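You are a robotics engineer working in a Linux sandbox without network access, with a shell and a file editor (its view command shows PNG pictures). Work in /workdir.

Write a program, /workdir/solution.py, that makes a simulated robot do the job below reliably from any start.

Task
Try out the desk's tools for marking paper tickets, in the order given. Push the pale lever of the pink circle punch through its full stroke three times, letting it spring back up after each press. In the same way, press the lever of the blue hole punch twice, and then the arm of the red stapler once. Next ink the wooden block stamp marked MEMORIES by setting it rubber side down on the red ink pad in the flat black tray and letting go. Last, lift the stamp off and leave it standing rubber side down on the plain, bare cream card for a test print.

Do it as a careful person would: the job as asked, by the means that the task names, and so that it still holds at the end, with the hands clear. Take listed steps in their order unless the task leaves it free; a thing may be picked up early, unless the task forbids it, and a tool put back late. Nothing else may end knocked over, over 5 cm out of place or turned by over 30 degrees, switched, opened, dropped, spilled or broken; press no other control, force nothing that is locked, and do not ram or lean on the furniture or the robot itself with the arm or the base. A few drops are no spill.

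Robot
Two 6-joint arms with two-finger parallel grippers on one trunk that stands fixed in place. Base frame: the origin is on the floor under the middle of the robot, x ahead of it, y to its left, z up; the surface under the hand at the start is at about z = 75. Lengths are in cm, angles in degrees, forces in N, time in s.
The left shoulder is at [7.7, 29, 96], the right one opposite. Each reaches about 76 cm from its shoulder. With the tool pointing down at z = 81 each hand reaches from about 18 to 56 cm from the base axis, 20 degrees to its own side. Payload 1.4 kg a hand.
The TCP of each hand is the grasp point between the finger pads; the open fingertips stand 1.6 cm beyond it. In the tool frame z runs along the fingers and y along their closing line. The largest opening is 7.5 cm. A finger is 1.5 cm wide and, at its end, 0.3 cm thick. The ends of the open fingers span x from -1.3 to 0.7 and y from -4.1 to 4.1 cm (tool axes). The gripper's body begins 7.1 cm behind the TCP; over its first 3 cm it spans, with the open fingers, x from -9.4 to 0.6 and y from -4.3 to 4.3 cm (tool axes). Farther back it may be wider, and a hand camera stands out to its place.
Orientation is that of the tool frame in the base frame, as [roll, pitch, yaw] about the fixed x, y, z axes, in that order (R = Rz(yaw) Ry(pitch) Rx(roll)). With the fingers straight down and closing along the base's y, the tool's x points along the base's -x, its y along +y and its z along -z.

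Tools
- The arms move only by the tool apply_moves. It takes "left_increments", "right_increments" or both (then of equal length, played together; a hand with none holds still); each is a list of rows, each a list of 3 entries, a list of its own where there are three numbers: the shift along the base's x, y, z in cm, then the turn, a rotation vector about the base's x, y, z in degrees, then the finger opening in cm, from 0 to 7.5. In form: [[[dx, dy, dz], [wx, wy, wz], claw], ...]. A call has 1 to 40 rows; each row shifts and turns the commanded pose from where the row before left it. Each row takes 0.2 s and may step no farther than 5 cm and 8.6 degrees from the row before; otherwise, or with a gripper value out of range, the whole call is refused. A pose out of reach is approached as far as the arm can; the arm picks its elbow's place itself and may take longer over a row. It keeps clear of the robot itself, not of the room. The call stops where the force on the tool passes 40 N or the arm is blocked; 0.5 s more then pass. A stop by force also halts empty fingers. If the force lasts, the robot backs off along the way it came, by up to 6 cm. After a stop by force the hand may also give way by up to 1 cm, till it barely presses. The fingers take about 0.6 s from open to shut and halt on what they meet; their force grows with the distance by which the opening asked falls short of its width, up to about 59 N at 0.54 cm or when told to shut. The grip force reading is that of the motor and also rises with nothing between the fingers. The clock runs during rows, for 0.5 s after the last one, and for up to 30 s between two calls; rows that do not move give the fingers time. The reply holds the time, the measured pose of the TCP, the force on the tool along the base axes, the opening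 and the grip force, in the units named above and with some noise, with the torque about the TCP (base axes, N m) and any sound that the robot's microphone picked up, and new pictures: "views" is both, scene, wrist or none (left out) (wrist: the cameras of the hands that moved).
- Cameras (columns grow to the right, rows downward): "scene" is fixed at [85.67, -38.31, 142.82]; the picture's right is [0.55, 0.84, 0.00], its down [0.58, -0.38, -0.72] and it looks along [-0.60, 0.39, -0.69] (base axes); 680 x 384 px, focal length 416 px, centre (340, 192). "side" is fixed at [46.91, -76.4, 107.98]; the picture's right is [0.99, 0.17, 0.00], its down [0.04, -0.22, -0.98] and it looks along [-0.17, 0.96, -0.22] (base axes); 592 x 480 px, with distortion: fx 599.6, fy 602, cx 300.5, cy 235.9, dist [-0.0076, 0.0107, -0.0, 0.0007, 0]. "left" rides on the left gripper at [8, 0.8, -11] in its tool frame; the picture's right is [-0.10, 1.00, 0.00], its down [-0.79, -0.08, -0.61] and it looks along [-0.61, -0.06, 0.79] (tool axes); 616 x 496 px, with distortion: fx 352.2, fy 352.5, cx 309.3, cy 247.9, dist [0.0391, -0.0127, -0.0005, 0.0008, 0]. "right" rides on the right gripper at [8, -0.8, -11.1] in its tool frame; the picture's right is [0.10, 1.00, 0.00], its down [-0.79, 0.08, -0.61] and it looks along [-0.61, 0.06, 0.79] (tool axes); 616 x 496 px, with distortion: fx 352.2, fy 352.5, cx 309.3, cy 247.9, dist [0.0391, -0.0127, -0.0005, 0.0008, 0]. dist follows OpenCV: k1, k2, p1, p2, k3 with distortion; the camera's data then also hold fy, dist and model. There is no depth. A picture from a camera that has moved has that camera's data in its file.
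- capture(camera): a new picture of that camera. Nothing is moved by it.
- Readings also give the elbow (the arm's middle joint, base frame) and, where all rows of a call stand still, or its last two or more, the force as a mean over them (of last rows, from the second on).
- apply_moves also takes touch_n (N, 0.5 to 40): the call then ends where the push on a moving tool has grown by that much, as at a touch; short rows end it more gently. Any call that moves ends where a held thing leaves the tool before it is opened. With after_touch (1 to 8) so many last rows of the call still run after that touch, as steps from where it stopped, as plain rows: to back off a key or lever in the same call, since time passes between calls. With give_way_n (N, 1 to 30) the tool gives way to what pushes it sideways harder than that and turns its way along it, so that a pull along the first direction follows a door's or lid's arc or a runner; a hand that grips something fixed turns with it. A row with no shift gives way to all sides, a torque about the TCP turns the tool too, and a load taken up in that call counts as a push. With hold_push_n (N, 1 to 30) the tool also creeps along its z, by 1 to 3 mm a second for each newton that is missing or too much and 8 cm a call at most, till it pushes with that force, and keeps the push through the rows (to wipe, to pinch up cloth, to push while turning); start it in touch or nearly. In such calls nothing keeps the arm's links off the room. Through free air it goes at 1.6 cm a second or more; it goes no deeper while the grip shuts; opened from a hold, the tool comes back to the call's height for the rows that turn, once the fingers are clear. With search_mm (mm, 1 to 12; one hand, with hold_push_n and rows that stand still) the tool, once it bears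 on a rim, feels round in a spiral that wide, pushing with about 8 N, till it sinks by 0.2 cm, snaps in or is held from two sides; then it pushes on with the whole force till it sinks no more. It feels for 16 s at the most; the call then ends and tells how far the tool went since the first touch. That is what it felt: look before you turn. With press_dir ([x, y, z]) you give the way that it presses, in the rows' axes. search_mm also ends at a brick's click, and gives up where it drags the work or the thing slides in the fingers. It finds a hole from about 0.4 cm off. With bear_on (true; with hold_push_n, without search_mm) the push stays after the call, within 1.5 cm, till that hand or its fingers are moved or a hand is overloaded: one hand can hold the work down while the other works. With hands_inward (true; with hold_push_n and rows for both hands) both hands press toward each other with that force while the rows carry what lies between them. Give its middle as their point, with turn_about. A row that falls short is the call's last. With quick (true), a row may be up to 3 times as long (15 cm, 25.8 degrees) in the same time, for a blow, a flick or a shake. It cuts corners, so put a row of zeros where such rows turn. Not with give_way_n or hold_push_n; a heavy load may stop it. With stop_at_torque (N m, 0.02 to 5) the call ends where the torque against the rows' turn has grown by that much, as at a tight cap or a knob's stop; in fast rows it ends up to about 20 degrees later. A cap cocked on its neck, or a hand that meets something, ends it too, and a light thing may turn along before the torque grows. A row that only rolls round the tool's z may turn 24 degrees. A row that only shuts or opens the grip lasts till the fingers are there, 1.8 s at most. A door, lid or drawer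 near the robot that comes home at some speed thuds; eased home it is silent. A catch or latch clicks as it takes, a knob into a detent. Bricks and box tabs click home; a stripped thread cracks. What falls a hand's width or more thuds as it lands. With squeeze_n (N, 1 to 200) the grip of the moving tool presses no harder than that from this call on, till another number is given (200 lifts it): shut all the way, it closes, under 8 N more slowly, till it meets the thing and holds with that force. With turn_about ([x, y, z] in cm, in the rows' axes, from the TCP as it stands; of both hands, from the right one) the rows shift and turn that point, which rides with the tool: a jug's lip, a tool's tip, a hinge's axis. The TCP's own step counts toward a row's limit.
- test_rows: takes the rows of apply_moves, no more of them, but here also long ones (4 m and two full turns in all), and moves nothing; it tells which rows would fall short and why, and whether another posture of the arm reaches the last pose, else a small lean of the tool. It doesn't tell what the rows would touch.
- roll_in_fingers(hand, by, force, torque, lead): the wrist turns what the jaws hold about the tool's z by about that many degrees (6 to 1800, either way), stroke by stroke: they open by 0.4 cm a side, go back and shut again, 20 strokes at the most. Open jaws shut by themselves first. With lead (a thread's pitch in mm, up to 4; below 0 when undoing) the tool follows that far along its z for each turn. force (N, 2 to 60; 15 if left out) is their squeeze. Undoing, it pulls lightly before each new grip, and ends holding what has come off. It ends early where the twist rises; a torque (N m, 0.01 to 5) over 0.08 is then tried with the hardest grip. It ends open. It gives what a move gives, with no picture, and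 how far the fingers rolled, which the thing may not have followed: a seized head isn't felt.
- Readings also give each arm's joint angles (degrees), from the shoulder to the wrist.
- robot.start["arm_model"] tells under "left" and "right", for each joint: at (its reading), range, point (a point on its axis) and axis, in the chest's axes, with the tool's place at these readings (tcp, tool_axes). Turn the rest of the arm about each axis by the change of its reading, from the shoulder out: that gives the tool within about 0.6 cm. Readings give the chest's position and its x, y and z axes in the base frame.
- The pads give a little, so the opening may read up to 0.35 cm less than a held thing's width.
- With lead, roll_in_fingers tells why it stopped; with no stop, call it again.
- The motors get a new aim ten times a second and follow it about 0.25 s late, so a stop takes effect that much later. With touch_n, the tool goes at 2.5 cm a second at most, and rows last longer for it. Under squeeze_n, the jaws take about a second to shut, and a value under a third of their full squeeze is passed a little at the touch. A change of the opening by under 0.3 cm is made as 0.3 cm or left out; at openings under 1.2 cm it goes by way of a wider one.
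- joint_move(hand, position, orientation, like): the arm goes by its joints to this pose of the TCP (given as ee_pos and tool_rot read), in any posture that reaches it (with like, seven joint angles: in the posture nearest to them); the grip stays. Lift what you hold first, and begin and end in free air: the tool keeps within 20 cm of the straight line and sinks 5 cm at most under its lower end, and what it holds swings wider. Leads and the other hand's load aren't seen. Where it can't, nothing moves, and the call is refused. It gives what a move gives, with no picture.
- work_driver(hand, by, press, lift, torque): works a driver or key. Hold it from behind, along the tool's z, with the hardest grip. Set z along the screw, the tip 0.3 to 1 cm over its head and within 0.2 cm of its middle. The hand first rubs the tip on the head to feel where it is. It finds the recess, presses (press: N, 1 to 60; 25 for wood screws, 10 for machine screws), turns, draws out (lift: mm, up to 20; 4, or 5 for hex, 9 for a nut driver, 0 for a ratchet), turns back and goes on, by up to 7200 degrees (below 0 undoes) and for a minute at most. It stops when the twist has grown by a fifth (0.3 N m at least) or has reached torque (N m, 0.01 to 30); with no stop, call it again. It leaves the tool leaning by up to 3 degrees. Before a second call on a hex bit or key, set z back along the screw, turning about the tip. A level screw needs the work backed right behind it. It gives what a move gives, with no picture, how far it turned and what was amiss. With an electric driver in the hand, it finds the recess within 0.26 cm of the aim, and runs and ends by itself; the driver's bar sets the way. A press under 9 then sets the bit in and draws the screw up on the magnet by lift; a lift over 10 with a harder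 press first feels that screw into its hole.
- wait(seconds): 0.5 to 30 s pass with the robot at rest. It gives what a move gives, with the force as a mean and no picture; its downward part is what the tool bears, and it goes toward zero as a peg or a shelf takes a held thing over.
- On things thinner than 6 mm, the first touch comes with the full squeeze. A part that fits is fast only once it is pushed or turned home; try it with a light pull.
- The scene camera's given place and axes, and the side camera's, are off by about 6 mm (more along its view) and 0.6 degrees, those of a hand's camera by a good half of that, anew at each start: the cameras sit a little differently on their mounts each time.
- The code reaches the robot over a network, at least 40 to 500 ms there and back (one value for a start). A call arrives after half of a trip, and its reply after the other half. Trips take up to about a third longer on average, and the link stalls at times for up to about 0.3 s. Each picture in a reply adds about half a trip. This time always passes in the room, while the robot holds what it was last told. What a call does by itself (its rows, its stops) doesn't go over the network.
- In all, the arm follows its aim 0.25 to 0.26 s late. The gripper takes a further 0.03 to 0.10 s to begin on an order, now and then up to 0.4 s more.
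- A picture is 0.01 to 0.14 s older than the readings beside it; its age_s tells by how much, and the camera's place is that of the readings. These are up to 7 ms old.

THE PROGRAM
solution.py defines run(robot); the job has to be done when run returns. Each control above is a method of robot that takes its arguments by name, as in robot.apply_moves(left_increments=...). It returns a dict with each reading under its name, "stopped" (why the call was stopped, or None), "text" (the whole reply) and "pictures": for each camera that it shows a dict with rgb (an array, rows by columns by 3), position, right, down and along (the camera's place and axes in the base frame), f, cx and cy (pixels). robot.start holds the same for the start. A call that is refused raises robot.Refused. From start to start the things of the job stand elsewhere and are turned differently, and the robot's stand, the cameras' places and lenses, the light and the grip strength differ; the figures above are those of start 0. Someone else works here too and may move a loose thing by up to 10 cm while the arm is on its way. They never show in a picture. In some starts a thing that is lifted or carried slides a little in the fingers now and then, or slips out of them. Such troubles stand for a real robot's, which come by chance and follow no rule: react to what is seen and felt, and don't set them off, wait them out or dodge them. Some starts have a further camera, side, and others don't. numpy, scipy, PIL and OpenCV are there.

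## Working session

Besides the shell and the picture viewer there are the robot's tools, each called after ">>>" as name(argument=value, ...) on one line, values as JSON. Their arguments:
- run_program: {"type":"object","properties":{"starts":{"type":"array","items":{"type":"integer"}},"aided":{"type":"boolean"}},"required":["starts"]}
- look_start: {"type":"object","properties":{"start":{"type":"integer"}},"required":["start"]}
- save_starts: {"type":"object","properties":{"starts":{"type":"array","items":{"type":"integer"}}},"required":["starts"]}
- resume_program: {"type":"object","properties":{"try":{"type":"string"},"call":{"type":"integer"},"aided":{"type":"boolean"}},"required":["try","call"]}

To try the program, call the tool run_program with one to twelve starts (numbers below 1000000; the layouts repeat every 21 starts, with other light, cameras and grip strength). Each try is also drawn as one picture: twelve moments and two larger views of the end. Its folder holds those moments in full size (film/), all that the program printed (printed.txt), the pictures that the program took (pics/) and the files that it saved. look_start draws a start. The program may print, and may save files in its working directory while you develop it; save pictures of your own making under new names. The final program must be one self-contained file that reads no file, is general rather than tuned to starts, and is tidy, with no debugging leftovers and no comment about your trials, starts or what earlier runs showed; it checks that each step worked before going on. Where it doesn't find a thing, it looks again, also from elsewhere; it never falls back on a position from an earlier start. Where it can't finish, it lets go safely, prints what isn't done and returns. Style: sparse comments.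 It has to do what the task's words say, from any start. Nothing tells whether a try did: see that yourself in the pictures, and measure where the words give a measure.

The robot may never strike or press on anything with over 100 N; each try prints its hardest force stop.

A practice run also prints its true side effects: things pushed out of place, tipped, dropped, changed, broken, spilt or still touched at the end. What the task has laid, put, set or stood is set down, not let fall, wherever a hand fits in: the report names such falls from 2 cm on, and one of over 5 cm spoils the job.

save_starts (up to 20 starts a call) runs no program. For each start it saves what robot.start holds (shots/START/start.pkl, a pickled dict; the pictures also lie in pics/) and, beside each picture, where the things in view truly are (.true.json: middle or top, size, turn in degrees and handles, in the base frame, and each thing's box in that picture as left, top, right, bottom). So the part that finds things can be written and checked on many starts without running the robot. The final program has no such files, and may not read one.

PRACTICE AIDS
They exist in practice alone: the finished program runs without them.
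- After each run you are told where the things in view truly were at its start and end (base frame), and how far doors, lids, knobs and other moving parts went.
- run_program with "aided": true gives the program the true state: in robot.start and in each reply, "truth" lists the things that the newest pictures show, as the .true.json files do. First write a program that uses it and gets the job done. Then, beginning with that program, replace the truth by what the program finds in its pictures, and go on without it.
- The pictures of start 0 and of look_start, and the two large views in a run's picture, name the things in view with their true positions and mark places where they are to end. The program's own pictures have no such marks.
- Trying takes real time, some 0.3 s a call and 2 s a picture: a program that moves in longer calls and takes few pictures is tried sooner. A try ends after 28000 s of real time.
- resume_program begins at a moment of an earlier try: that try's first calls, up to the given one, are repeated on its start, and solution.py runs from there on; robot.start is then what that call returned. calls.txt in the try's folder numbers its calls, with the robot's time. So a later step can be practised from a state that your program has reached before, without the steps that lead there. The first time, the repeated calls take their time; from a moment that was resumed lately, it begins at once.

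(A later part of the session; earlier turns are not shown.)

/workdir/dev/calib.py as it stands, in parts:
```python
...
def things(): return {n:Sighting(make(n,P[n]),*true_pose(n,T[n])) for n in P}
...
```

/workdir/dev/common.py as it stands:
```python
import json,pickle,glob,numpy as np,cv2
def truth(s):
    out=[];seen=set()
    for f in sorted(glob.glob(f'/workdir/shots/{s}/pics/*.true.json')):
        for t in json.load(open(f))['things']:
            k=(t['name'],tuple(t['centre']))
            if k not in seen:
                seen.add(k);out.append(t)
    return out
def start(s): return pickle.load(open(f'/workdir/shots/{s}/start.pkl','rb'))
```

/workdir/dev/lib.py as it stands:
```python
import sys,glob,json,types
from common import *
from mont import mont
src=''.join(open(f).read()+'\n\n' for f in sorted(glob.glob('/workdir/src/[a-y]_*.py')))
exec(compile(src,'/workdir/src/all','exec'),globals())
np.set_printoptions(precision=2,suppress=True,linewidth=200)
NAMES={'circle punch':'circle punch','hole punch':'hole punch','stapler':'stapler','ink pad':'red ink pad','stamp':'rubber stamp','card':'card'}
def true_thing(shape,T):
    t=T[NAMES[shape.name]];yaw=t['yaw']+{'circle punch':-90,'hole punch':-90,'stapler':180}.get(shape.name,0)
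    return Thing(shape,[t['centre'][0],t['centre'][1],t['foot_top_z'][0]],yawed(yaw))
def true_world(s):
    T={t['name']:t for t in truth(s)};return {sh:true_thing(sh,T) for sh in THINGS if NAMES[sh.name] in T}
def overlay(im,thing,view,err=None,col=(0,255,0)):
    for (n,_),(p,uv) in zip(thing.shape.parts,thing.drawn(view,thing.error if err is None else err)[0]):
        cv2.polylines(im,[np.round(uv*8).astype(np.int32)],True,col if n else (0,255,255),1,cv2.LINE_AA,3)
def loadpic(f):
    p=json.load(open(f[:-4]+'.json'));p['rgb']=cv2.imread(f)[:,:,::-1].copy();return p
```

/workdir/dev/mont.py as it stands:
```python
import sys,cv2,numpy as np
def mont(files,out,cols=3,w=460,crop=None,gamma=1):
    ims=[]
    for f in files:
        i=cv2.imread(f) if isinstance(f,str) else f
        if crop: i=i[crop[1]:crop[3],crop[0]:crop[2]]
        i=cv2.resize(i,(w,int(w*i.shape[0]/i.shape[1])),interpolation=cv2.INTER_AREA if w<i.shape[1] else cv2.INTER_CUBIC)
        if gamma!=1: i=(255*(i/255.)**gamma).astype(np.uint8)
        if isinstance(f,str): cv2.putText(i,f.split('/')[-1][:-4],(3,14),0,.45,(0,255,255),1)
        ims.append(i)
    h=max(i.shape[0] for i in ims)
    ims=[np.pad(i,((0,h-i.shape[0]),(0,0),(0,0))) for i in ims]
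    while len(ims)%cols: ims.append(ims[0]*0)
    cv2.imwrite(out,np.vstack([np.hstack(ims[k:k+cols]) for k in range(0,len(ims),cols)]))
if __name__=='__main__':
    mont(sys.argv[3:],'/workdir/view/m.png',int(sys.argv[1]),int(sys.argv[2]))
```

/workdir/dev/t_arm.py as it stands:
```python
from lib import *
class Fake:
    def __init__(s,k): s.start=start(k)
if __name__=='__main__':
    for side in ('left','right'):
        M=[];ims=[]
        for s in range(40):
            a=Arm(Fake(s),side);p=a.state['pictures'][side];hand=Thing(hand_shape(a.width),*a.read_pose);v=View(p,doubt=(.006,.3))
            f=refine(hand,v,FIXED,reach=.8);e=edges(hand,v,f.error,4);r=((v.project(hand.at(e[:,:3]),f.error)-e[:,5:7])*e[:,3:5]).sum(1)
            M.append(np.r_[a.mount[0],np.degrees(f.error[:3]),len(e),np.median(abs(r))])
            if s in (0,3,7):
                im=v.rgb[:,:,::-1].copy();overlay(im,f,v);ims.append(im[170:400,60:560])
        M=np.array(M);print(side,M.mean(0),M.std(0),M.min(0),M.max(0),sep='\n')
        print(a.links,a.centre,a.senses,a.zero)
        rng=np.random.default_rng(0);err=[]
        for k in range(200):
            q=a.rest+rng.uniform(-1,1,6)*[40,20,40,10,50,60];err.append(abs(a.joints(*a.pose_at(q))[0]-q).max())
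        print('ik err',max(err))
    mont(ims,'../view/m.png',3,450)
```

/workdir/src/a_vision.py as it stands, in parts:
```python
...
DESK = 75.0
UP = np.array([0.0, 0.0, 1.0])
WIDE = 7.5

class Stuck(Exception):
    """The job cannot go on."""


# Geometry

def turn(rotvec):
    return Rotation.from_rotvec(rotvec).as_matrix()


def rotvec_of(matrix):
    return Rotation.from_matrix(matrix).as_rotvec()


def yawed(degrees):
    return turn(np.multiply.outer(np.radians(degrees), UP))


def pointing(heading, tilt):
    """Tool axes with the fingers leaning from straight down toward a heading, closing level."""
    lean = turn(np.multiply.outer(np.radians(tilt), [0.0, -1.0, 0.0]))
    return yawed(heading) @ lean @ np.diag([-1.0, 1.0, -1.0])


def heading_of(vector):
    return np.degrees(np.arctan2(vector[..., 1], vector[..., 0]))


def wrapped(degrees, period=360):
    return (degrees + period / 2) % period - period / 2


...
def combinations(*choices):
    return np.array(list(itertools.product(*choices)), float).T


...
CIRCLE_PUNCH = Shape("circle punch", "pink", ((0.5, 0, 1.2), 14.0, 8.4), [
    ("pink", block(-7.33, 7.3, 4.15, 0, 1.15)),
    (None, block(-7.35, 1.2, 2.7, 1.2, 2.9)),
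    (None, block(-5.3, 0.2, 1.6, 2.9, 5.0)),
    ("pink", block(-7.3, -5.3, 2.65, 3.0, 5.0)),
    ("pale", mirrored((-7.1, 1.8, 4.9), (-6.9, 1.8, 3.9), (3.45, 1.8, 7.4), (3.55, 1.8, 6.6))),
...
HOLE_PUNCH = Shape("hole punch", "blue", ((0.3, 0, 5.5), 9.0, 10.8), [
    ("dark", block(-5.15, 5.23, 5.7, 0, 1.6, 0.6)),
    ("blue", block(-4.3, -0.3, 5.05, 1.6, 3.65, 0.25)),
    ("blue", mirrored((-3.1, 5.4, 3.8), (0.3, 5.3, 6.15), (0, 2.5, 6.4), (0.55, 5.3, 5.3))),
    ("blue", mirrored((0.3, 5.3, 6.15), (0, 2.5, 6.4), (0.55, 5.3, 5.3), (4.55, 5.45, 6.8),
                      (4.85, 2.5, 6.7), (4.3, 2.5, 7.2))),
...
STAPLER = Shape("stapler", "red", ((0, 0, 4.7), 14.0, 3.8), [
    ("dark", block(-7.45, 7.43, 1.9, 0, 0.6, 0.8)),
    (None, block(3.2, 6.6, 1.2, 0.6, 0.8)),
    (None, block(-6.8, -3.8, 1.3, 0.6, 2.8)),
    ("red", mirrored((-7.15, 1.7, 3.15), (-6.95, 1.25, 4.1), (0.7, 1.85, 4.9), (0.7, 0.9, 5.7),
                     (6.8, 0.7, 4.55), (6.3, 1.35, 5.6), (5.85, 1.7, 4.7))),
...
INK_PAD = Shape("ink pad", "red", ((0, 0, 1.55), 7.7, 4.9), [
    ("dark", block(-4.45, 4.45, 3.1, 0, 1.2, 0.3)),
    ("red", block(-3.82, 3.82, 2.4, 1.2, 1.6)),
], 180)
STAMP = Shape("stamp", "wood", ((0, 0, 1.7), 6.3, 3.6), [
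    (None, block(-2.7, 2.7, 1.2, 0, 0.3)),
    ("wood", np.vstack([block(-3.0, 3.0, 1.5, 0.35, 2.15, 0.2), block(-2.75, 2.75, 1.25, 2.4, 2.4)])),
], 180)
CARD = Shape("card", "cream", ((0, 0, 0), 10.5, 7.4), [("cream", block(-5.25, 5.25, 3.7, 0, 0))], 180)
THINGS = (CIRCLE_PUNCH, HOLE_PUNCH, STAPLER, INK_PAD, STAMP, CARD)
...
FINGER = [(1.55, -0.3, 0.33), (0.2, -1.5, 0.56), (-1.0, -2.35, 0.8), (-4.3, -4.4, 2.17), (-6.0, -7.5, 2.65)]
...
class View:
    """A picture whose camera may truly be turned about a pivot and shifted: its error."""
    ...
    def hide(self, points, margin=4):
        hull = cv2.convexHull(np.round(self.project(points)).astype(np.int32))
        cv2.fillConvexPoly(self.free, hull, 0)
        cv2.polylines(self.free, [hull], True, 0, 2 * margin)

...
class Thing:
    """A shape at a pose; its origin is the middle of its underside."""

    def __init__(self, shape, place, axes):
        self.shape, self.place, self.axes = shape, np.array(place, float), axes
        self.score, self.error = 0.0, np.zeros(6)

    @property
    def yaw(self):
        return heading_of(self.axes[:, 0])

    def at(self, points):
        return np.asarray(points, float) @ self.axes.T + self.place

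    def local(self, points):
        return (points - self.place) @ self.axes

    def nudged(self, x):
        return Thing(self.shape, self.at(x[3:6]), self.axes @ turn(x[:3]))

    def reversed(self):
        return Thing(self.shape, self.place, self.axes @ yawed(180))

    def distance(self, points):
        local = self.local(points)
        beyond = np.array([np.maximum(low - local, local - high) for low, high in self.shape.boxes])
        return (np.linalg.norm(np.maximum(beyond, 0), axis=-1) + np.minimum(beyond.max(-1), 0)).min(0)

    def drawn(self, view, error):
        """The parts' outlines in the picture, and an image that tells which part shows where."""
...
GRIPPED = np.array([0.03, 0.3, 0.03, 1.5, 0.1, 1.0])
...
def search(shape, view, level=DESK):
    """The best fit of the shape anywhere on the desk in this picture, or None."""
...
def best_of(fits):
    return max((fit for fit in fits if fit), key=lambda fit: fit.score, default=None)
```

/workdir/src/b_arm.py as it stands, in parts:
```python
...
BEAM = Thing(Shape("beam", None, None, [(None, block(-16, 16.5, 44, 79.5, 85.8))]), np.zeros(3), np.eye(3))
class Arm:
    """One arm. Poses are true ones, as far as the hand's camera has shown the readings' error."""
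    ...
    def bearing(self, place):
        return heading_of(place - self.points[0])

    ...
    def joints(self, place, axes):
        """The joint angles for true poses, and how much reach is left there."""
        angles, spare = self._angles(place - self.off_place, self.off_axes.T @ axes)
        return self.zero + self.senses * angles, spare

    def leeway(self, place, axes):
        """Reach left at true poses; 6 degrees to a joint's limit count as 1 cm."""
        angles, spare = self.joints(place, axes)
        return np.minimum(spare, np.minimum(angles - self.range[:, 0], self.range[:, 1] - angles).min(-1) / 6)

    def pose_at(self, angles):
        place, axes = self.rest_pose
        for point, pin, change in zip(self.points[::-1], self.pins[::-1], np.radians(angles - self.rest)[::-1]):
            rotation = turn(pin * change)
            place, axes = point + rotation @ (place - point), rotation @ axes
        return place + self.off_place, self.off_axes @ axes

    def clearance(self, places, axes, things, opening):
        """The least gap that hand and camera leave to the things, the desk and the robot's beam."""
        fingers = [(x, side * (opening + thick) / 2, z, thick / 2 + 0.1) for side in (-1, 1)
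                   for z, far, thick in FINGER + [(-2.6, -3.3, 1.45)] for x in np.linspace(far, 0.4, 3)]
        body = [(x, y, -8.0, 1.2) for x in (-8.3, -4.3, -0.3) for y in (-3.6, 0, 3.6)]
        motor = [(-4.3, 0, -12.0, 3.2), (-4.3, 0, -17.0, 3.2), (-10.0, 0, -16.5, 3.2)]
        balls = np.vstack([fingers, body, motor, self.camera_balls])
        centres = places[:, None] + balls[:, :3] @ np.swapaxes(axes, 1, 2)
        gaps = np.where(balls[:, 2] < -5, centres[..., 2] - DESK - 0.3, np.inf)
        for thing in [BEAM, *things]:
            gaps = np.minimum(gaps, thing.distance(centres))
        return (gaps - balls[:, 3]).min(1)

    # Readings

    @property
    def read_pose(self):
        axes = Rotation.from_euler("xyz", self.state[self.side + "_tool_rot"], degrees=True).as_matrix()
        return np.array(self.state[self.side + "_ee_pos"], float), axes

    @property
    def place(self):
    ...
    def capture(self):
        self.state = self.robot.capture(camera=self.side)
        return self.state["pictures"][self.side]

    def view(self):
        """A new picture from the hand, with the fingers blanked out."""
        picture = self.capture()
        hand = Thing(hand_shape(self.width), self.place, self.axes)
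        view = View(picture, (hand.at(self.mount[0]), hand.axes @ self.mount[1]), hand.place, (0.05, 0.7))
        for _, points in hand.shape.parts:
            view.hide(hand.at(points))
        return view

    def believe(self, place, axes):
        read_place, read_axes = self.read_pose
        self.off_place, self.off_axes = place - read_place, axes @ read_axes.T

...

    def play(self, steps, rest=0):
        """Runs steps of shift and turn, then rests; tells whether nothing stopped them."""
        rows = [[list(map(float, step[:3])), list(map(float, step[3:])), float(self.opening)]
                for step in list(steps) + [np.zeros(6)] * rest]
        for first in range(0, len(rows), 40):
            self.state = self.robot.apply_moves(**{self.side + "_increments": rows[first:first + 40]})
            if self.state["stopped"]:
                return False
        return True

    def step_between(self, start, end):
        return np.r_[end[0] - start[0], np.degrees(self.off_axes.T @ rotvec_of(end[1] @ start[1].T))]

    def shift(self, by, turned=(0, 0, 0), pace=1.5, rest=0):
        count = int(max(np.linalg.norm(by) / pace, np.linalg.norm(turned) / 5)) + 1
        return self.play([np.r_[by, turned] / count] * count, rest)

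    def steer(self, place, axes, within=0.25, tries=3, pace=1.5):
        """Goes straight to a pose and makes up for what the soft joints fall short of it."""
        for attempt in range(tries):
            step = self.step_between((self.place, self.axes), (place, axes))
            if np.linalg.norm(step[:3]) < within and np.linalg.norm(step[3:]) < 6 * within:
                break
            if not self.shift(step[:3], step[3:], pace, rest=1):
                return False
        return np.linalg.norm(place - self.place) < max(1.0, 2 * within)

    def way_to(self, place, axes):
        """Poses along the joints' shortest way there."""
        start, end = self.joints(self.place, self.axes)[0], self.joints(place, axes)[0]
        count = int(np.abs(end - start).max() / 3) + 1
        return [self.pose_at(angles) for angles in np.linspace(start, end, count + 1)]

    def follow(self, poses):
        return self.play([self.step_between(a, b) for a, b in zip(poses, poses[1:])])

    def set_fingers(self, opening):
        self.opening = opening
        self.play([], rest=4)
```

```bash
cd /workdir/dev; cat > t_feas.py <<'EOF'
from lib import *
from t_arm import Fake
for s in range(21):
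    W=true_world(s);card=W[CARD]
    out=[]
    for side in ('left','right'):
        a=Arm(Fake(s),side)
        obst=[t for sh,t in W.items() if sh not in (CARD,STAMP)]
        h,t,g,dx,dy=combinations(np.arange(-45,46,7.5),np.arange(0,61,5),[0,-1,-2],np.arange(-2,2.1,1),np.arange(-2,2.1,1))
        h=h+a.bearing(card.place)
        rel=np.radians(h-card.yaw);c,sn=abs(np.cos(rel)),abs(np.sin(rel))
        margin=np.minimum(5.25-abs(dx)-3*c-1.5*sn,3.7-abs(dy)-3*sn-1.5*c)
        spot=card.at(np.c_[dx,dy,0*dx])
        tcp=spot+yawed(h)[:,:,0]*g[:,None]+UP*2.2
        ax=pointing(h,t)
        lee=a.leeway(tcp,ax)
        ok=(margin>0.5)&(lee>0.5)
        if not ok.any(): out.append('%s none'%side);continue
        cl=np.full(len(h),-9.);cl[ok]=a.clearance(tcp[ok],ax[ok],obst,4.5)
        score=np.minimum(cl,3)+0.3*np.minimum(lee,2)+0.3*np.minimum(margin,1.5)+0.1*g-t*0.005
        k=np.argmax(np.where(ok,score,-99))
        out.append('%s clear %.1f lee %.1f margin %.1f tilt %d dh %d g %d'%(side[0],cl[k],lee[k],margin[k],t[k],h[k]-a.bearing(card.place),g[k]))
    print(s,' | '.join(out))
print(a.range)
EOF
python3 t_feas.py
```

```text
0 l clear 1.2 lee 1.6 margin 1.0 tilt 50 dh -37 g -1 | r clear 3.8 lee 2.6 margin 1.1 tilt 25 dh 45 g 0
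1 l clear 3.2 lee 2.7 margin 1.2 tilt 30 dh 0 g 0 | r clear 3.0 lee 1.9 margin 0.9 tilt 20 dh -45 g 0
2 l clear -0.2 lee 1.5 margin 1.2 tilt 55 dh -22 g -2 | r clear 3.7 lee 2.4 margin 0.7 tilt 20 dh -45 g 0
3 l clear 2.0 lee 1.5 margin 0.6 tilt 45 dh -30 g -2 | r clear 2.3 lee 1.7 margin 0.7 tilt 45 dh 45 g -2
4 l clear 3.3 lee 3.4 margin 1.6 tilt 40 dh -7 g 0 | r clear 3.3 lee 2.6 margin 0.5 tilt 40 dh 30 g 0
5 l clear -0.0 lee 2.0 margin 0.9 tilt 50 dh 0 g -2 | r clear 0.7 lee 1.7 margin 0.6 tilt 30 dh 0 g 0
6 l clear 1.0 lee 0.7 margin 0.6 tilt 50 dh -22 g 0 | r clear 3.2 lee 0.8 margin 1.5 tilt 40 dh 45 g -1
7 l clear 2.7 lee 2.2 margin 0.9 tilt 40 dh -15 g 0 | r clear 4.4 lee 2.9 margin 1.0 tilt 10 dh -45 g 0
8 l clear 3.0 lee 2.9 margin 2.0 tilt 40 dh -30 g 0 | r clear 2.8 lee 2.1 margin 0.6 tilt 40 dh 45 g 0
9 l clear 2.4 lee 0.9 margin 1.1 tilt 45 dh -22 g -2 | r clear 3.0 lee 2.1 margin 0.6 tilt 40 dh 14 g 0
10 l clear 3.2 lee 2.4 margin 1.6 tilt 40 dh -37 g 0 | r clear 2.9 lee 1.8 margin 0.6 tilt 35 dh 0 g 0
11 l clear 4.5 lee 2.6 margin 1.6 tilt 35 dh 7 g 0 | r clear 3.2 lee 2.2 margin 1.0 tilt 40 dh -45 g 0
12 l clear 2.5 lee 2.2 margin 0.5 tilt 45 dh 15 g -2 | r clear 6.3 lee 2.8 margin 1.8 tilt 10 dh 45 g 0
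13 l clear 5.0 lee 2.4 margin 2.1 tilt 35 dh -22 g 0 | r clear 2.9 lee 2.2 margin 0.7 tilt 40 dh 7 g -2
14 l clear 2.3 lee 2.5 margin 0.9 tilt 45 dh -45 g -2 | r clear 2.8 lee 6.0 margin 0.6 tilt 40 dh 44 g -2
15 l clear 0.4 lee 0.7 margin 0.5 tilt 50 dh -15 g -2 | r clear 2.3 lee 2.3 margin 0.9 tilt 35 dh 7 g 0
16 l clear 4.0 lee 2.1 margin 1.9 tilt 35 dh -29 g 0 | r clear 2.8 lee 3.3 margin 0.6 tilt 40 dh 0 g -1
17 l clear 2.0 lee 0.6 margin 0.6 tilt 45 dh 0 g 0 | r clear 3.2 lee 2.7 margin 0.7 tilt 30 dh 45 g 0
18 l clear 2.2 lee 0.5 margin 0.8 tilt 45 dh -15 g -2 | r clear 5.0 lee 3.2 margin 0.9 tilt 35 dh 45 g 0
19 l clear 2.7 lee 1.7 margin 0.5 tilt 40 dh -7 g 0 | r clear 3.1 lee 2.7 margin 0.7 tilt 35 dh 37 g 0
20 l clear 1.2 lee 1.5 margin 0.9 tilt 50 dh 0 g -2 | r clear 2.4 lee 1.4 margin 0.7 tilt 45 dh 7 g -2
[[-148.  173.]
 [ -88.  118.]
 [   2.  175.]
 [ -88.   88.]
 [   2.  178.]
 [-118.  118.]]
```

```bash
cd /workdir; cat runs/003_start0/printed.txt | head -30; cat runs/003_start0/calls.txt | head -12; grep -il "sound\|click\|thud" -r runs/*/printed.txt runs/*/calls.txt; cd dev; python3 -c "
from lib import *
s=start(0);print(s.keys())
for t in truth(0): print(t['name'],t['centre'],{k:v for k,v in t.items() if k not in('name','centre','box')})
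"
```

```text
<class 'list'> ['Refused', 'start']
above t 1.8 p [40.81 -5.37 92.28] rot [179.8, 0.5, -179.8] F [-9.4 -6.9 -2.7] w 7.49  
near t 3.1 p [40.83 -4.57 87.39] rot [179.8, 0.5, 179.8] F [-2.8 -3.1  1.1] w 7.49  
near2 t 5.0 p [40.5  -4.99 85.24] rot [-179.9, -0.6, 180.0] F [-0.6 -0.2  1. ] w 0.0  
clock: 5.0
left_ee_pos: [30.18, 14.26, 98.33]
left_tool_rot: [179.7, 0.3, -179.8]
left_wrist_force: [-0.8, 0.2, 0.7]
left_mean force: [0.02, -0.15, -0.29]
left_torque: [0.02, 0.0, -0.04]
left_gripper_width: 7.49
left_finger_force: 0.0
left_joint angles: [29.0, 11.7, 0.0, 90.8, 77.4, 90.4, 29.2]
left_elbow: [12.38, 26.4, 121.8]
right_ee_pos: [40.5, -4.99, 85.24]
right_tool_rot: [-179.9, -0.6, 180.0]
right_wrist_force: [-0.6, -0.2, 1.0]
right_mean force: [-0.27, 0.46, 1.46]
right_torque: [-0.09, 0.01, 0.01]
right_gripper_width: 0.0
right_finger_force: 41.7
right_joint angles: [32.7, 48.1, 0.0, 65.7, 66.7, 89.8, 32.6]
right_elbow: [24.21, -18.3, 113.6]
right joints allow a turn about the tool's z of: [80.0, -150.0]
chest position: [-0.01, -0.01, 96.0]
chest axes: [[1.0, 0.0, 0.0], [0.0, 1.0, 0.0], [0.0, 0.0, 1.0]]
0 now -14.0 t 6.9 p [40.61 -4.87 85.02] rot [-180.0, -0.3, -179.9] F [-0.3  0.   1.9] w 0.0  
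1 now -14.0 t 8.6 p [40.65 -4.87 84.72] rot [-180.0, -0.3, 180.0] F [ 0.  -0.5  1.6] w 0.0  
2 now -14.0 t 10.3 p [40.66 -4.89 84.28] rot [-180.0, -0.3, 180.0] F [ 0.3 -0.1  2. ] w 0.0  
3 now -13.8 t 12.0 p [40.67 -4.87 83.92] rot [179.9, -0.3, 180.0] F [0.4 0.2 2. ] w 0.0  
1 1.8 s apply_moves
2 3.1 s apply_moves
3 5.0 s apply_moves
4 6.9 s apply_moves
5 8.6 s apply_moves
6 10.3 s apply_moves
7 12.0 s apply_moves
8 13.7 s apply_moves
9 15.4 s apply_moves
10 17.2 s apply_moves
11 18.9 s apply_moves
12 20.6 s apply_moves
dict_keys(['stopped', 'text', 'clock', 'left_ee_pos', 'left_tool_rot', 'left_wrist_force', 'left_torque', 'left_gripper_width', 'left_finger_force', 'left_joint angles', 'left_elbow', 'right_ee_pos', 'right_tool_rot', 'right_wrist_force', 'right_torque', 'right_gripper_width', 'right_finger_force', 'right_joint angles', 'right_elbow', 'chest position', 'chest axes', 'pictures', 'arm_model'])
punch lever [44.5, -5.0, 80.8] {'moves': 'turns', 'axis': [0.0, -1.0, 0.0], 'pivot': [49.0, -5.0, 79.6], 'now': -14.0, 'shut_open': [-14.0, 0.0]}
hole punch lever [43.0, -22.0, 80.8] {'handles': [[40.3, -22.0, 82.2]], 'moves': 'turns', 'axis': [0.0, -1.0, 0.0], 'pivot': [46.9, -22.0, 78.4], 'now': -0.0, 'shut_open': [0.0, 16.0]}
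stapler arm [42.0, 9.9, 79.1] {'handles': [[42.0, 14.0, 80.6]], 'moves': 'turns', 'axis': [-1.0, 0.0, 0.0], 'pivot': [42.0, 4.1, 77.4], 'now': -0.0, 'shut_open': [0.0, 9.0]}
rubber stamp [32.0, 9.4, 76.2] {'size': [6.0, 3.0, 2.5], 'yaw': 145.0, 'tilt': 0, 'foot_top_z': [75.0, 77.5]}
red ink pad [45.7, 26.4, 75.8] {'size': [9.0, 6.2, 1.6], 'yaw': -137.0, 'tilt': 0, 'foot_top_z': [75.0, 76.5]}
card [57.5, -10.5, 75.0] {'size': [10.5, 7.4, 0.0], 'yaw': 89.0, 'tilt': 0, 'foot_top_z': [75.0, 75.0]}
punch ram [44.0, -5.0, 78.8] {'moves': 'slides', 'axis': [0.0, 0.0, 1.0], 'now': 1.22, 'shut_open': [-0.1, 1.4]}
card strip [41.2, -7.0, 76.2] {'size': [4.5, 10.0, 0.0], 'yaw': -90.0, 'tilt': 0, 'foot_top_z': [76.2, 76.2]}
stapler [42.0, 10.0, 76.6] {'size': [15.0, 3.8, 3.2], 'yaw': -90.0, 'tilt': 0, 'foot_top_z': [75.0, 78.2]}
hole punch [44.0, -22.0, 76.9] {'size': [11.5, 10.5, 3.8], 'yaw': -90.0, 'tilt': 0, 'foot_top_z': [75.0, 78.8]}
circle punch [42.8, -5.0, 77.5] {'size': [8.4, 14.7, 5.0], 'yaw': -90.0, 'tilt': 0, 'foot_top_z': [75.0, 80.0]}
self-adhesive button [62.1, 27.5, 75.4] {'size': [2.3, 2.3, 0.5], 'yaw': -70.0, 'tilt': 0, 'foot_top_z': [75.2, 75.7]}
card strip [58.0, -36.5, 75.0] {'size': [4.5, 10.0, 0.0], 'yaw': -93.0, 'tilt': 0, 'foot_top_z': [75.0, 75.0]}
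self-adhesive button [66.5, -18.5, 75.3] {'size': [2.3, 2.3, 0.6], 'yaw': -40.0, 'tilt': 0, 'foot_top_z': [75.0, 75.5]}
self-adhesive button [67.0, -8.5, 75.3] {'size': [2.5, 2.5, 0.6], 'yaw': -90.0, 'tilt': 0, 'foot_top_z': [75.0, 75.5]}
self-adhesive button [67.5, -13.5, 75.3] {'size': [2.8, 2.8, 0.6], 'yaw': -65.0, 'tilt': 0, 'foot_top_z': [75.0, 75.5]}
```

```bash
cd /workdir; python3 - <<'EOF'
import re
p='src/a_vision.py';s=open(p).read()
s=s.replace('''class Stuck(Exception):
    """The job cannot go on."""
''','''class Stuck(Exception):
    """The job cannot go on."""


class Mishap(Stuck):
    """Something went wrong that another attempt may put right."""
''')
open(p,'w').write(s)
p='src/b_arm.py';s=open(p).read()
i=s.index('    def clearance(');j=s.index('    # Readings')
s=s[:i]+'''    def clearance(self, places, axes, things, opening, load=None):
        """The least gap that hand, camera and load leave to the things, the desk and the robot's beam."""
        fingers = [(x, side * (opening + thick) / 2, z, thick / 2 + 0.1) for side in (-1, 1)
                   for z, far, thick in FINGER + [(-2.6, -3.3, 1.45)] for x in np.linspace(far, 0.4, 3)]
        body = [(x, y, -8.0, 1.2) for x in (-8.3, -4.3, -0.3) for y in (-3.6, 0, 3.6)]
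        motor = [(-4.3, 0, -12.0, 3.2), (-4.3, 0, -17.0, 3.2), (-10.0, 0, -16.5, 3.2)]
        carried = [np.r_[load.at([x, 0, 1.25]), 1.7] for x in (-1.8, 0, 1.8)] if load else []
        balls = np.vstack([*fingers, *body, *motor, *carried, self.camera_balls])
        centres = places[:, None] + balls[:, :3] @ np.swapaxes(axes, -1, -2)
        gaps = np.where(balls[:, 2] < -5, centres[..., 2] - DESK - 0.3, np.inf)
        for thing in [BEAM, *things]:
            gaps = np.minimum(gaps, thing.distance(centres))
        return (gaps - balls[:, 3]).min(1)

    def raised(self, place, axes, by):
        """A pose higher up, drawn in or out as far as the joints demand."""
        shifts = np.array(sorted(np.arange(-12, 12.1, 0.25), key=abs))
        places = place + by * UP + np.outer(shifts, yawed(self.bearing(place))[:, 0])
        leeway = self.leeway(places, axes)
        return places[np.argmax(leeway >= min(0.7, leeway.max()))], axes

    def way(self, start, end):
        """Poses along the joints' shortest way between two poses."""
        first, last = self.joints(*start)[0], self.joints(*end)[0]
        count = int(np.abs(last - first).max() / 4) + 1
        return [self.pose_at(angles) for angles in np.linspace(first, last, count + 1)]

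    def lookout(self, thing, axes, things):
        """A pose like the given one from which the camera sees the whole thing, below the fingers."""
        swing, raise_by, span, angle = combinations((0, -20, 20, -45, 45), (0, 10, 20, 30, 45), (23, 27, 32), (16, 22))
        heading, tilt = heading_of(axes[:, 1]) - 90, np.degrees(np.arctan2(-axes[2, 0], -axes[2, 2]))
        poses = pointing(heading + swing, tilt - raise_by)
        ray = np.c_[-np.sin(np.radians(angle)), 0 * angle, np.cos(np.radians(angle))] * span[:, None]
        lenses = thing.at(thing.shape.points.mean(0)) - (poses @ ray[..., None])[..., 0]
        places = lenses - poses @ self.mount[0]
        rim = thing.at(thing.shape.parts[-1][1])
        sight = rim + np.linspace(0.1, 0.8, 12)[:, None, None, None] * (lenses[:, None] - rim)
        others = [other for other in things if other is not thing]
        hidden = np.any([other.distance(sight) < 0.5 for other in [BEAM, *others]], axis=(0, 1)).mean(1)
        room = np.minimum(self.leeway(places, poses) * 3, self.clearance(places, poses, things, self.gape, self.held))
        marks = np.minimum(room, 4) - 3 * hidden - 0.012 * np.abs(swing) - 0.02 * raise_by - 0.05 * span - 0.01 * angle
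        best = np.argmax(marks)
        return places[best], poses[best]

'''+s[j:]
i=s.index('    # Moves')
s=s[:i]+'''    # Moves

    def play(self, steps, rest=0):
        """Runs steps of shift and turn, then rests."""
        rows = [[list(map(float, step[:3])), list(map(float, step[3:])), float(self.opening)]
                for step in list(steps) + [np.zeros(6)] * rest]
        for first in range(0, len(rows), 40):
            self.state = self.robot.apply_moves(**{self.side + "_increments": rows[first:first + 40]})
            if self.state["stopped"]:
                raise Mishap(f"the {self.side} arm was stopped: {self.state['stopped']}")

    def steps(self, start, end, pace):
        step = np.r_[end[0] - start[0], np.degrees(self.off_axes.T @ rotvec_of(end[1] @ start[1].T))]
        count = int(max(np.linalg.norm(step[:3]) / pace, np.linalg.norm(step[3:]) / 6)) + 1
        return [step / count] * count

    def lower(self, by, rest=2):
        count = int(abs(by) / 1.5) + 1
        self.play([np.r_[-by / count * UP, 0, 0, 0]] * count, rest)

    def steer(self, place, axes, within=0.25, pace=1.2):
        """Goes straight to a pose and makes up for what the soft joints fall short of it."""
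        for _ in range(4):
            miss = max(np.linalg.norm(place - self.place), 10 * np.linalg.norm(rotvec_of(axes @ self.axes.T)))
            if miss < within:
                return
            self.play(self.steps(self.pose, (place, axes), pace), rest=1)
        if np.linalg.norm(place - self.place) > within + 0.8:
            raise Mishap(f"the {self.side} hand did not get to where it was sent")

    def travel(self, place, axes, things, within=0.25):
        """Goes to a pose by the lowest way that keeps clear of the things."""
        for level in max(self.place[2], place[2]) + np.arange(0, 20, 1.5):
            first, last = self.raised(*self.pose, level - self.place[2]), self.raised(place, axes, level - place[2])
            poses = self.way(first, last)
            places, turns = map(np.array, zip(*poses))
            gaps = self.clearance(places, turns, things, self.gape, self.held)
            short = np.linalg.norm(np.ptp(places, axis=0)) < 3 and len(poses) < 4
            if (short or gaps.min() > 2.5) and places[:, 2].min() > level - 1.5:
                break
        poses = [self.pose, *poses]
        self.play([step for a, b in zip(poses, poses[1:]) for step in self.steps(a, b, 2.5)], rest=1)
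        if last[0][2] > place[2] + 1:
            self.steer(*last, within=0.5)
        self.steer(place, axes, within)

    def set_fingers(self, opening):
        if opening != self.opening:
            self.opening = opening
            self.play([], rest=4)
'''
s=s.replace('''    @property
    def width(self):''','''    @property
    def pose(self):
        return self.place, self.axes

    @property
    def gape(self):
        return max(self.width, self.opening)

    @property
    def width(self):''')
s=s.replace('''        """A new picture from the hand, with the fingers blanked out."""''','''        """A new picture from the hand, with the fingers blanked out."""''')
open(p,'w').write(s)
EOF
cat > src/c_job.py <<'EOF'
# The job

# Where each lever is pressed, how far it sinks there, and the force that brings it home.
LEVERS = {
    CIRCLE_PUNCH: ((2.3, 0, 7.25), 2.45, 25),
    HOLE_PUNCH: ((3.7, 0, 7.2), 2.25, 22),
    STAPLER: ((4.0, 0, 5.7), 1.55, 15),
}
FINGERTIP = 1.6
GRIP_HEIGHT = 2.1
SURE = 0.45


def top_of(thing):
    return thing.place[2] + thing.shape.points[:, 2].max()


def grips():
    """Ways to hold the stamp: the hand's places and axes in its frame, its width there, and a cost."""
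    tilts = np.arange(0, 56, 5)
    heading, tilt, back = np.c_[combinations([0], tilts, (0, 0.8, 1.6, 2.3)), combinations([90], tilts, (0, 0.7))]
    places = GRIP_HEIGHT * UP - back[:, None] * yawed(heading)[:, :, 0]
    return places, pointing(heading, tilt), 3 + heading / 30, 0.006 * tilt + 0.06 * back ** 2 + heading / 120


def spots_on(target):
    """Poses in which the stamp stands wholly on the card or the pad, and a cost for each."""
    _, length, width = target.shape.patch
    yaw, x, y = combinations(np.arange(0, 360, 7.5), np.arange(-2, 2.1, 0.5), np.arange(-1.5, 1.6, 0.5))
    along, across = np.abs([np.cos(np.radians(yaw)), np.sin(np.radians(yaw))])
    rim = np.minimum(length / 2 - np.abs(x) - 2.7 * along - 1.2 * across,
                     width / 2 - np.abs(y) - 2.7 * across - 1.2 * along)
    good = (rim >= 0.6) & (np.hypot(x, y) < 2.1)
    places = target.at(np.c_[x, y, 0 * x][good]) * [1, 1, 0] + top_of(target) * UP
    return places, yawed(target.yaw + yaw[good]), (0.15 * np.hypot(x, y) - 0.8 * np.minimum(rim, 1.6))[good]


class Job:
    def __init__(self, robot):
        self.robot = robot
        self.arms = [Arm(robot, side) for side in ("left", "right")]
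        self.things = {}

    def obstacles(self, *but):
        return [thing for shape, thing in self.things.items() if shape not in but]

    # Looking

    def fixed_views(self):
        for camera in ("scene", "side"):
            if camera in self.robot.start["pictures"]:
                yield View(self.robot.capture(camera=camera)["pictures"][camera])

    def survey(self):
        missing = list(THINGS)
        for view in self.fixed_views():
            for shape in list(missing):
                fit = search(shape, view)
                if fit and fit.score > SURE:
                    self.things[shape] = fit
                    missing.remove(shape)
            if not missing:
                break

    def find(self, shape):
        if shape not in self.things:
            raise Mishap(f"the {shape.name} is not in sight")
        return self.things[shape]

    def sight(self, arm, shape):
        """Looks from the hand at a thing; tells how far off the hand was beside it."""
        known, view = self.things[shape], arm.view()
        if arm.held:
            view.hide(Thing(STAMP, *arm.pose).at(arm.held.at(STAMP.points)), 10)
        fit = best_of(refine(guess, view) for guess in [known, known.reversed()][:shape.period // 180])
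        if fit.score < 0.6:
            fit = best_of([fit, search(shape, view, known.place[2])])
        if fit.score < SURE:
            raise Mishap(f"the {shape.name} is not where it was")
        before = known.local(arm.place)
        place, axes = arm.place + fit.error[3:], turn(fit.error[:3]) @ arm.axes
        shift = known.place - fit.place
        self.things[shape] = fit
        if np.linalg.norm(shift) > 3.5:
            raise Mishap(f"the {shape.name} has been moved")
        fit.place = known.place
        arm.believe(place + shift, axes)
        return np.linalg.norm(fit.local(arm.place) - before)

    def close_in(self, arm, shape, goal):
        """Brings the hand just above the pose that goal() gives, looking from afar and from near."""
        if np.linalg.norm(goal()[0] - arm.place) > 6:
            arm.travel(*arm.lookout(self.things[shape], goal()[1], self.obstacles()), self.obstacles(), 1.0)
            self.sight(arm, shape)
        for _ in range(3):
            arm.travel(*arm.raised(*goal(), 3.5), self.obstacles(), 0.5)
            if self.sight(arm, shape) < 1.0:
                return
        raise Mishap(f"the hand does not come to rest over the {shape.name}")

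    def park(self, arm):
        place, axes = arm.points[0] * [1, 1.15, 0] + [22, 0, 98], pointing(0, 0)
        if np.linalg.norm(place - arm.place) > 4:
            arm.travel(place, axes, self.obstacles(), 2.0)
        arm.believe(*arm.read_pose)

    def use(self, arm):
        for other in self.arms:
            if other is not arm:
                self.park(other)

    # Levers

    def press(self, shape):
        """One full stroke of a lever, and its release."""
        spot, stroke, force = LEVERS[shape]
        arm, axes = self.plan_press(self.find(shape))

        def touch():
            return self.things[shape].at(spot) - FINGERTIP * axes[:, 2], axes

        self.use(arm)
        arm.set_fingers(0.0)
        self.close_in(arm, shape, touch)
        arm.steer(*arm.raised(*touch(), 1.2), within=0.2)
        home, pushed, firm = touch()[0][2] - stroke, 0.0, 0
        try:
            while pushed < 13 and arm.place[2] > home - 1.2 and arm.push < force + 6:
                height, step = arm.place[2], 1.0 if arm.push < force - 6 else 0.7
                arm.lower(step)
                pushed += step
                firm = firm + 1 if height - arm.place[2] < 0.12 * step else 0
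                if firm >= 2 and arm.push > force:
                    break
            sunk = home - arm.place[2]
        finally:
            arm.lower(-pushed)
        arm.steer(*arm.raised(*touch(), 3.5), within=0.8)
        if abs(sunk) > 1.0 or firm < 1:
            raise Mishap(f"the {shape.name} did not go through its stroke")

    def plan_press(self, thing):
        plans = []
        spot, stroke, force = LEVERS[thing.shape]
        swing, tilt = combinations(np.arange(-40, 41, 10), np.arange(0, 36, 5))
        for arm in self.arms:
            axes = pointing(arm.bearing(thing.at(spot)) + swing, tilt)
            places = thing.at(spot) - FINGERTIP * axes[:, :, 2]
            room = np.min([arm.leeway(places + 4 * UP, axes), arm.leeway(places - 11 * UP, axes),
                           arm.clearance(places - stroke * UP, axes, self.obstacles(thing.shape), 0.0)], axis=0)
            far = np.linalg.norm(thing.at(spot) - arm.points[0])
            marks = np.minimum(room, 3) - 0.03 * np.abs(tilt - 10) - 0.01 * np.abs(swing) - 0.02 * far
            best = np.argmax(marks)
            plans.append((marks[best], room[best], arm, axes[best]))
        _, room, arm, axes = max(plans, key=lambda plan: plan[0])
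        if room < 0:
            raise Mishap(f"the {thing.shape.name} is out of reach")
        return arm, axes

    # The stamp

    def rate(self, arm, places, axes, opening):
        """How much room there is for the hand at these poses, up to what is ample."""
        room = np.minimum(1.5 * arm.leeway(places, axes), 2.5)
        near = np.flatnonzero(room > 0)
        for part in np.array_split(near, len(near) // 2000 + 1):
            gaps = arm.clearance(places[part], axes[part], self.obstacles(STAMP, INK_PAD, CARD), opening)
            room[part] = np.minimum(room[part], gaps + 0.3)
        return room

    def best_spot(self, arm, target, place, axes, width):
        """Where to set the stamp with the hand at this pose in its frame: a mark, and the hand's pose."""
        spots, turns, cost = spots_on(target)
        places, poses = spots + turns @ place, turns @ axes
        marks = self.rate(arm, places, poses, width + 1) - cost
        best = np.argmax(marks)
        return marks[best], places[best], poses[best]

    def plan_grip(self, stamp, target):
        plans = []
        places, axes, widths, costs = grips()
        for arm in self.arms:
            for way in (stamp, stamp.reversed()):
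                for k in np.flatnonzero(arm.leeway(way.at(places), way.axes @ axes) > 0.3):
                    pose = way.at(places[k:k + 1]), way.axes @ axes[k:k + 1]
                    room = self.rate(arm, *pose, widths[k] + 1.5)[0]
                    if room > 0:
                        mark = self.best_spot(arm, target, places[k], axes[k], widths[k])[0]
                        plans.append((room + mark - costs[k], arm, pose[0][0], pose[1][0], widths[k]))
        if not plans:
            raise Mishap(f"no hand can take the stamp to the {target.shape.name}")
        return max(plans, key=lambda plan: plan[0])[1:]

    def widest(self, arm, place, axes, width):
        """The widest opening that keeps the fingers clear of what stands round the stamp."""
        openings = np.linspace(WIDE, width + 1.2, 6)
        rooms = [self.rate(arm, place[None], axes[None], opening)[0] for opening in openings]
        return openings[np.argmax(np.minimum(rooms, (openings - width) / 2) + 0.01 * openings)]

    def pick(self, target):
        stamp = self.find(STAMP)
        arm, place, axes, width = self.plan_grip(stamp, self.find(target))
        local, planned = (stamp.local(place), stamp.axes.T @ axes), stamp

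        def grasp():
            now = self.things[STAMP]
            now = now.reversed() if now.axes[:, 0] @ planned.axes[:, 0] < 0 else now
            return now.at(local[0]), now.axes @ local[1]

        self.use(arm)
        arm.set_fingers(self.widest(arm, place, axes, width))
        self.close_in(arm, STAMP, grasp)
        arm.steer(*arm.raised(*grasp(), 2.2), within=0.2)
        arm.steer(*grasp(), within=0.25, pace=0.7)
        arm.set_fingers(0.0)
        if abs(arm.width - width + 0.1) > 0.5:
            arm.set_fingers(self.widest(arm, *arm.pose, width))
            arm.steer(*arm.raised(*arm.pose, 5), within=1.0)
            raise Mishap("the fingers missed the stamp")
        stamp, hand = self.things.pop(STAMP), Thing(STAMP, *grasp())
        arm.held = Thing(STAMP, hand.local(stamp.place), hand.axes.T @ stamp.axes)
        arm.steer(*arm.raised(*arm.pose, 3.0), within=1.0)
        return arm

    def check_hold(self, arm):
        """Looks at how the stamp sits in the fingers."""
        view, hand = arm.view(), Thing(STAMP, *arm.pose)
        view.doubt = np.repeat((1e-5, 1e-3), 3)
        fit = refine(Thing(STAMP, hand.at(arm.held.place), hand.axes @ arm.held.axes), view, GRIPPED, reach=1.2)
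        if fit.score > 0.3:
            arm.held = Thing(STAMP, hand.local(fit.place), hand.axes.T @ fit.axes)

    def put(self, arm, target):
        def goal():
            return self.best_spot(arm, self.things[target], arm.held.local(np.zeros(3)), arm.held.axes.T, arm.width)[1:]

        self.check_hold(arm)
        arm.travel(*arm.lookout(self.things[target], goal()[1], self.obstacles()), self.obstacles(), 1.0)
        self.sight(arm, target)
        arm.travel(*arm.raised(*goal(), 3.0), self.obstacles(), 0.4)
        self.check_hold(arm)
        place, axes = goal()
        arm.steer(*arm.raised(place, axes, 1.3), within=0.2)
        self.set_down(arm, place[2])
        hand = Thing(STAMP, *arm.pose)
        stood = hand.at(arm.held.place) * [1, 1, 0] + top_of(self.things[target]) * UP
        self.things[STAMP] = Thing(STAMP, stood, yawed(heading_of(hand.axes @ arm.held.axes[:, 0])))
        arm.held = None
        arm.set_fingers(self.widest(arm, *arm.pose, arm.width))
        arm.steer(*arm.raised(*arm.pose, 4.5), within=1.0)

    def set_down(self, arm, height):
        """Lowers the stamp till it bears, then eases off."""
        pushes, heights = [], []
        for _ in range(16):
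            arm.lower(0.4)
            pushes.append(arm.push)
            heights.append(arm.place[2])
            halted = len(heights) > 3 and heights[-3] - heights[-1] < 0.2
            if halted and arm.place[2] < height + 1.0 and arm.push > max(pushes[-4] + 2.5, 4.5):
                arm.lower(-0.6)
                return
        raise Mishap("the stamp did not come to rest")

    def stand_stamp(self, target):
        arm = self.pick(target)
        self.put(arm, target)

    # Putting it together

    def attempt(self, action, *args):
        for left in range(2, -1, -1):
            try:
                return action(*args)
            except Mishap as why:
                if not left:
                    raise
                print(f"Trying again: {why}.")
                for arm in self.arms:
                    self.park(arm)
                self.survey()

    def work(self):
        self.survey()
        for shape, times in ((CIRCLE_PUNCH, 3), (HOLE_PUNCH, 2), (STAPLER, 1)):
            for _ in range(times):
                self.attempt(self.press, shape)
        for target in (INK_PAD, CARD):
            self.attempt(self.stand_stamp, target)
        for arm in self.arms:
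            self.park(arm)


def run(robot):
    try:
        Job(robot).work()
    except Stuck as why:
        print(f"Not done: {why}.")
EOF
cat > src/z_debug.py <<'EOF'


# ---- development hooks
import sys, time, pickle
np.set_printoptions(precision=2, suppress=True, linewidth=220)
LOG = open("log.txt", "w")
def log(*a):
    print(*a, file=LOG, flush=True)
class Proxy:
    def __init__(s, robot):
        s.robot, s.start, s.Refused, s.n = robot, robot.start, robot.Refused, 0
    def __getattr__(s, name):
        def call(**k):
            r = getattr(s.robot, name)(**k); s.n += 1; s.last = r
            f = sys._getframe(1); chain = []
            while f and len(chain) < 5 and f.f_code.co_name not in ("work", "attempt"):
                if f.f_code.co_name not in ("play", "wrapper"): chain.append(f.f_code.co_name)
                f = f.f_back
            side = "left" if "left_increments" in k or k.get("camera") == "left" else "right"
            rows = k.get(side + "_increments", [])
            d = np.sum([x[0] for x in rows], 0) if rows else ""
            extra = [l for l in r["text"].split("\n") if not l.startswith(("left", "right", "chest", "clock"))]
            log("  #%d t%.0f" % (s.n, r.get("clock", 0)), "<".join(chain[:3]), k.get("camera", side[0]), len(rows) or "", d, "p", r.get(side + "_ee_pos"), "F", r.get(side + "_mean force", r.get(side + "_wrist_force")), "w", r.get(side + "_gripper_width"), r["stopped"] or "", " ".join(extra)[:200] if name != "capture" else "")
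            return r
        return call
_refine, _view, FITS, SHOT = refine, Arm.view, [], [0]
def refine(thing, view, *a, **k):
    f = _refine(thing, view, *a, **k); FITS.append((f, view, f.place.copy())); return f
def save_fit(tag):
    if not FITS: return
    view = FITS[-1][1]
    f, _, place = max([x for x in FITS if x[1] is view], key=lambda x: x[0].score)
    g = Thing(f.shape, place, f.axes); im = view.rgb[:, :, ::-1].copy()
    im[view.free == 0] = im[view.free == 0] // 2 + np.uint8([60, 0, 0])
    for (n, _), (p, uv) in zip(g.shape.parts, g.drawn(view, f.error)[0]):
        cv2.polylines(im, [np.round(uv * 8).astype(np.int32)], True, (0, 255, 0) if n else (0, 255, 255), 1, cv2.LINE_AA, 3)
    SHOT[0] += 1; cv2.putText(im, "%d %s %.2f" % (SHOT[0], tag, f.score), (5, 22), 0, 0.8, (0, 0, 255), 2)
    cv2.imwrite("fit%02d.jpg" % SHOT[0], im)
    pickle.dump((view.rgb, view.free, view.place, view.axes, view.pivot, view.doubt, view.focal, view.centre, view.radial, f.shape.name, place, f.axes, f.error), open("fit%02d.pkl" % SHOT[0], "wb"))
    log("FIT", SHOT[0], tag, f.shape.name, "score %.2f" % f.score, "at", place, "yaw %.1f" % g.yaw, "err", np.degrees(f.error[:3]), f.error[3:], "tries", len(FITS))
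def hook(cls, name, after):
    plain = getattr(cls, name)
    def wrapper(self, *a, **k):
        del FITS[:]; t = time.process_time(); out = None
        try:
            out = plain(self, *a, **k); return out
        finally:
            after(self, a, out, time.process_time() - t)
    setattr(cls, name, wrapper)
def tilt_of(axes): return "head %.0f tilt %.0f" % (wrapped(heading_of(axes[:, 1]) - 90), np.degrees(np.arctan2(-axes[2, 0], -axes[2, 2])))
def held_text(h): return "hand in stamp %s %s" % (h.local(np.zeros(3)), tilt_of(h.axes.T)) if h else "none"
hook(Job, "sight", lambda s, a, o, t: (save_fit("sight"), log("   off", a[0].off_place, np.degrees(rotvec_of(a[0].off_axes)), "change", o)))
hook(Job, "check_hold", lambda s, a, o, t: (save_fit("hold"), log("   ", held_text(a[0].held))))
hook(Job, "survey", lambda s, a, o, t: log("SURVEY %.1fs" % t, *["%s %s %.0f %.2f;" % (k.name, v.place, v.yaw, v.score) for k, v in s.things.items()]))
hook(Job, "plan_grip", lambda s, a, o, t: log("GRIP %.1fs" % t, *((o[0].side, a[0].local(o[1]), tilt_of(o[2]), o[3]) if o else ())))
hook(Job, "plan_press", lambda s, a, o, t: log("PRESS", a[0].shape.name, *((o[0].side, tilt_of(o[1])) if o else ())))
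hook(Job, "set_down", lambda s, a, o, t: log("DOWN miss %.2f" % (a[0].place[2] - a[1]), tilt_of(a[0].axes), "room", s.rate(a[0], a[0].place[None], a[0].axes[None], 3.0), "leeway %.1f" % a[0].leeway(*a[0].pose)))
_lower = Arm.lower
def lower(self, by, *a, **k):
    f = sys._getframe(1)
    if by < -2 and "sunk" in f.f_locals: log("STROKE sunk %.2f force %.1f pushed %.1f firm %d" % (f.f_locals["sunk"], self.push, -by, f.f_locals["firm"]))
    return _lower(self, by, *a, **k)
Arm.lower = lower
_run = run
def run(robot):
    _run(Proxy(robot))
EOF
cat > build.sh <<'EOF'
#!/bin/bash
cd /workdir
{ cat src/a_vision.py; echo; echo; cat src/b_arm.py; echo; echo; cat src/c_job.py; [ "$1" != final ] && cat src/z_debug.py; } > solution.py
python3 -m py_compile solution.py; wc -l solution.py
EOF
chmod +x build.sh; ./build.sh
cd dev; cat > t_plan.py <<'EOF'
from lib import *
from t_arm import Fake
import time
def tilt_of(axes): return "head %.0f tilt %.0f" % (wrapped(heading_of(axes[:, 1]) - 90), np.degrees(np.arctan2(-axes[2, 0], -axes[2, 2])))
for s in map(int,sys.argv[1:]):
    j=Job(Fake(s));j.things=true_world(s);t=time.time();out=[]
    for sh in LEVERS:
        a,ax=j.plan_press(j.things[sh]);out.append(a.side[0]+' '+tilt_of(ax))
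    print(s,*out,sep=' | ')
    for tg in (INK_PAD,CARD):
        st=j.things[STAMP];a,p,ax,w=j.plan_grip(st,j.things[tg]);lp,lax=st.local(p),st.axes.T@ax
        r1=j.rate(a,p[None],ax[None],w+1.5)[0]
        m,p2,ax2=j.best_spot(a,j.things[tg],lp,lax,w);r2=j.rate(a,p2[None],ax2[None],w+1)[0]
        new=Thing(STAMP,p2-ax2@lax.T@lp,ax2@lax.T);j.things[STAMP]=new
        lk=a.lookout(j.things[tg],ax2,j.obstacles(STAMP))
        print('   ',a.side,lp,tilt_of(ax),'w',w,'room %.1f'%r1,'->',tilt_of(ax2),'room %.1f lee %.1f'%(r2,a.leeway(p2,ax2)),j.things[tg].local(new.place),'%.0f'%wrapped(new.yaw-j.things[tg].yaw,180),'look',lk[0]-p2,tilt_of(lk[1]),'%.1fs'%(time.time()-t))
EOF
OMP_NUM_THREADS=1 python3 t_plan.py 0 2 5 12
```

```text
1014 solution.py
0 | r head 36 tilt 10 | r head 13 tilt 10 | l head -24 tilt 10
    left [0.  0.  2.1] head -35 tilt 10 w 3.0 room 2.5 -> head 43 tilt 10 room 2.5 lee 8.4 [0.  0.  1.6] 0 look [ 0.79 -0.39  7.84] head 43 tilt 10 0.7s
    left [0.8 0.  2.1] head 43 tilt 50 w 3.0 room 2.4 -> head -76 tilt 50 room 1.4 lee 1.0 [0. 0. 0.] 15 look [-4.2  13.43  9.94] head -76 tilt 50 1.7s
2 | r head 36 tilt 10 | r head 13 tilt 10 | l head -24 tilt 10
    left [0.  0.  2.1] head -20 tilt -0 w 3.0 room 2.5 -> head 81 tilt -0 room 2.5 lee 6.8 [0.  0.  1.6] 0 look [1.06 1.58 8.22] head 81 tilt -0 0.3s
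    left [0.  0.  2.1] head 81 tilt 55 w 3.0 room 1.2 -> head -61 tilt 55 room -0.0 lee -0.0 [0.5 0.5 0. ] 8 look [-2.52 13.86 11.3 ] head -81 tilt 45 0.8s
5 | r head 32 tilt 10 | r head 12 tilt 10 | l head -21 tilt 10
    left [0.  0.  2.1] head 3 tilt -0 w 3.0 room 2.5 -> head 58 tilt -0 room 2.5 lee 7.9 [0.  0.  1.6] 0 look [1.02 0.9  8.73] head 58 tilt -0 0.4s
    right [-1.6 -0.   2.1] head 58 tilt 50 w 3.0 room 2.5 -> head 75 tilt 50 room 1.5 lee 2.1 [-0.  0.  0.] -38 look [-2.26 -5.11  6.24] head 75 tilt 50 0.9s
12 | l head -45 tilt 10 | r head 24 tilt 10 | l head -20 tilt 10
    left [-0.  -0.7  2.1] head -8 tilt 15 w 6.0 room 1.1 -> head -72 tilt 15 room 2.5 lee 5.4 [0.  0.  1.6] 0 look [-1.03  0.58  8.51] head -72 tilt 15 0.4s
    left [ 0.  -0.7  2.1] head -72 tilt 45 w 6.0 room 2.5 -> head -29 tilt 45 room 2.5 lee 1.9 [-1. -1.  0.] -8 look [-6.63  1.71 10.54] head -29 tilt 35 0.9s
```

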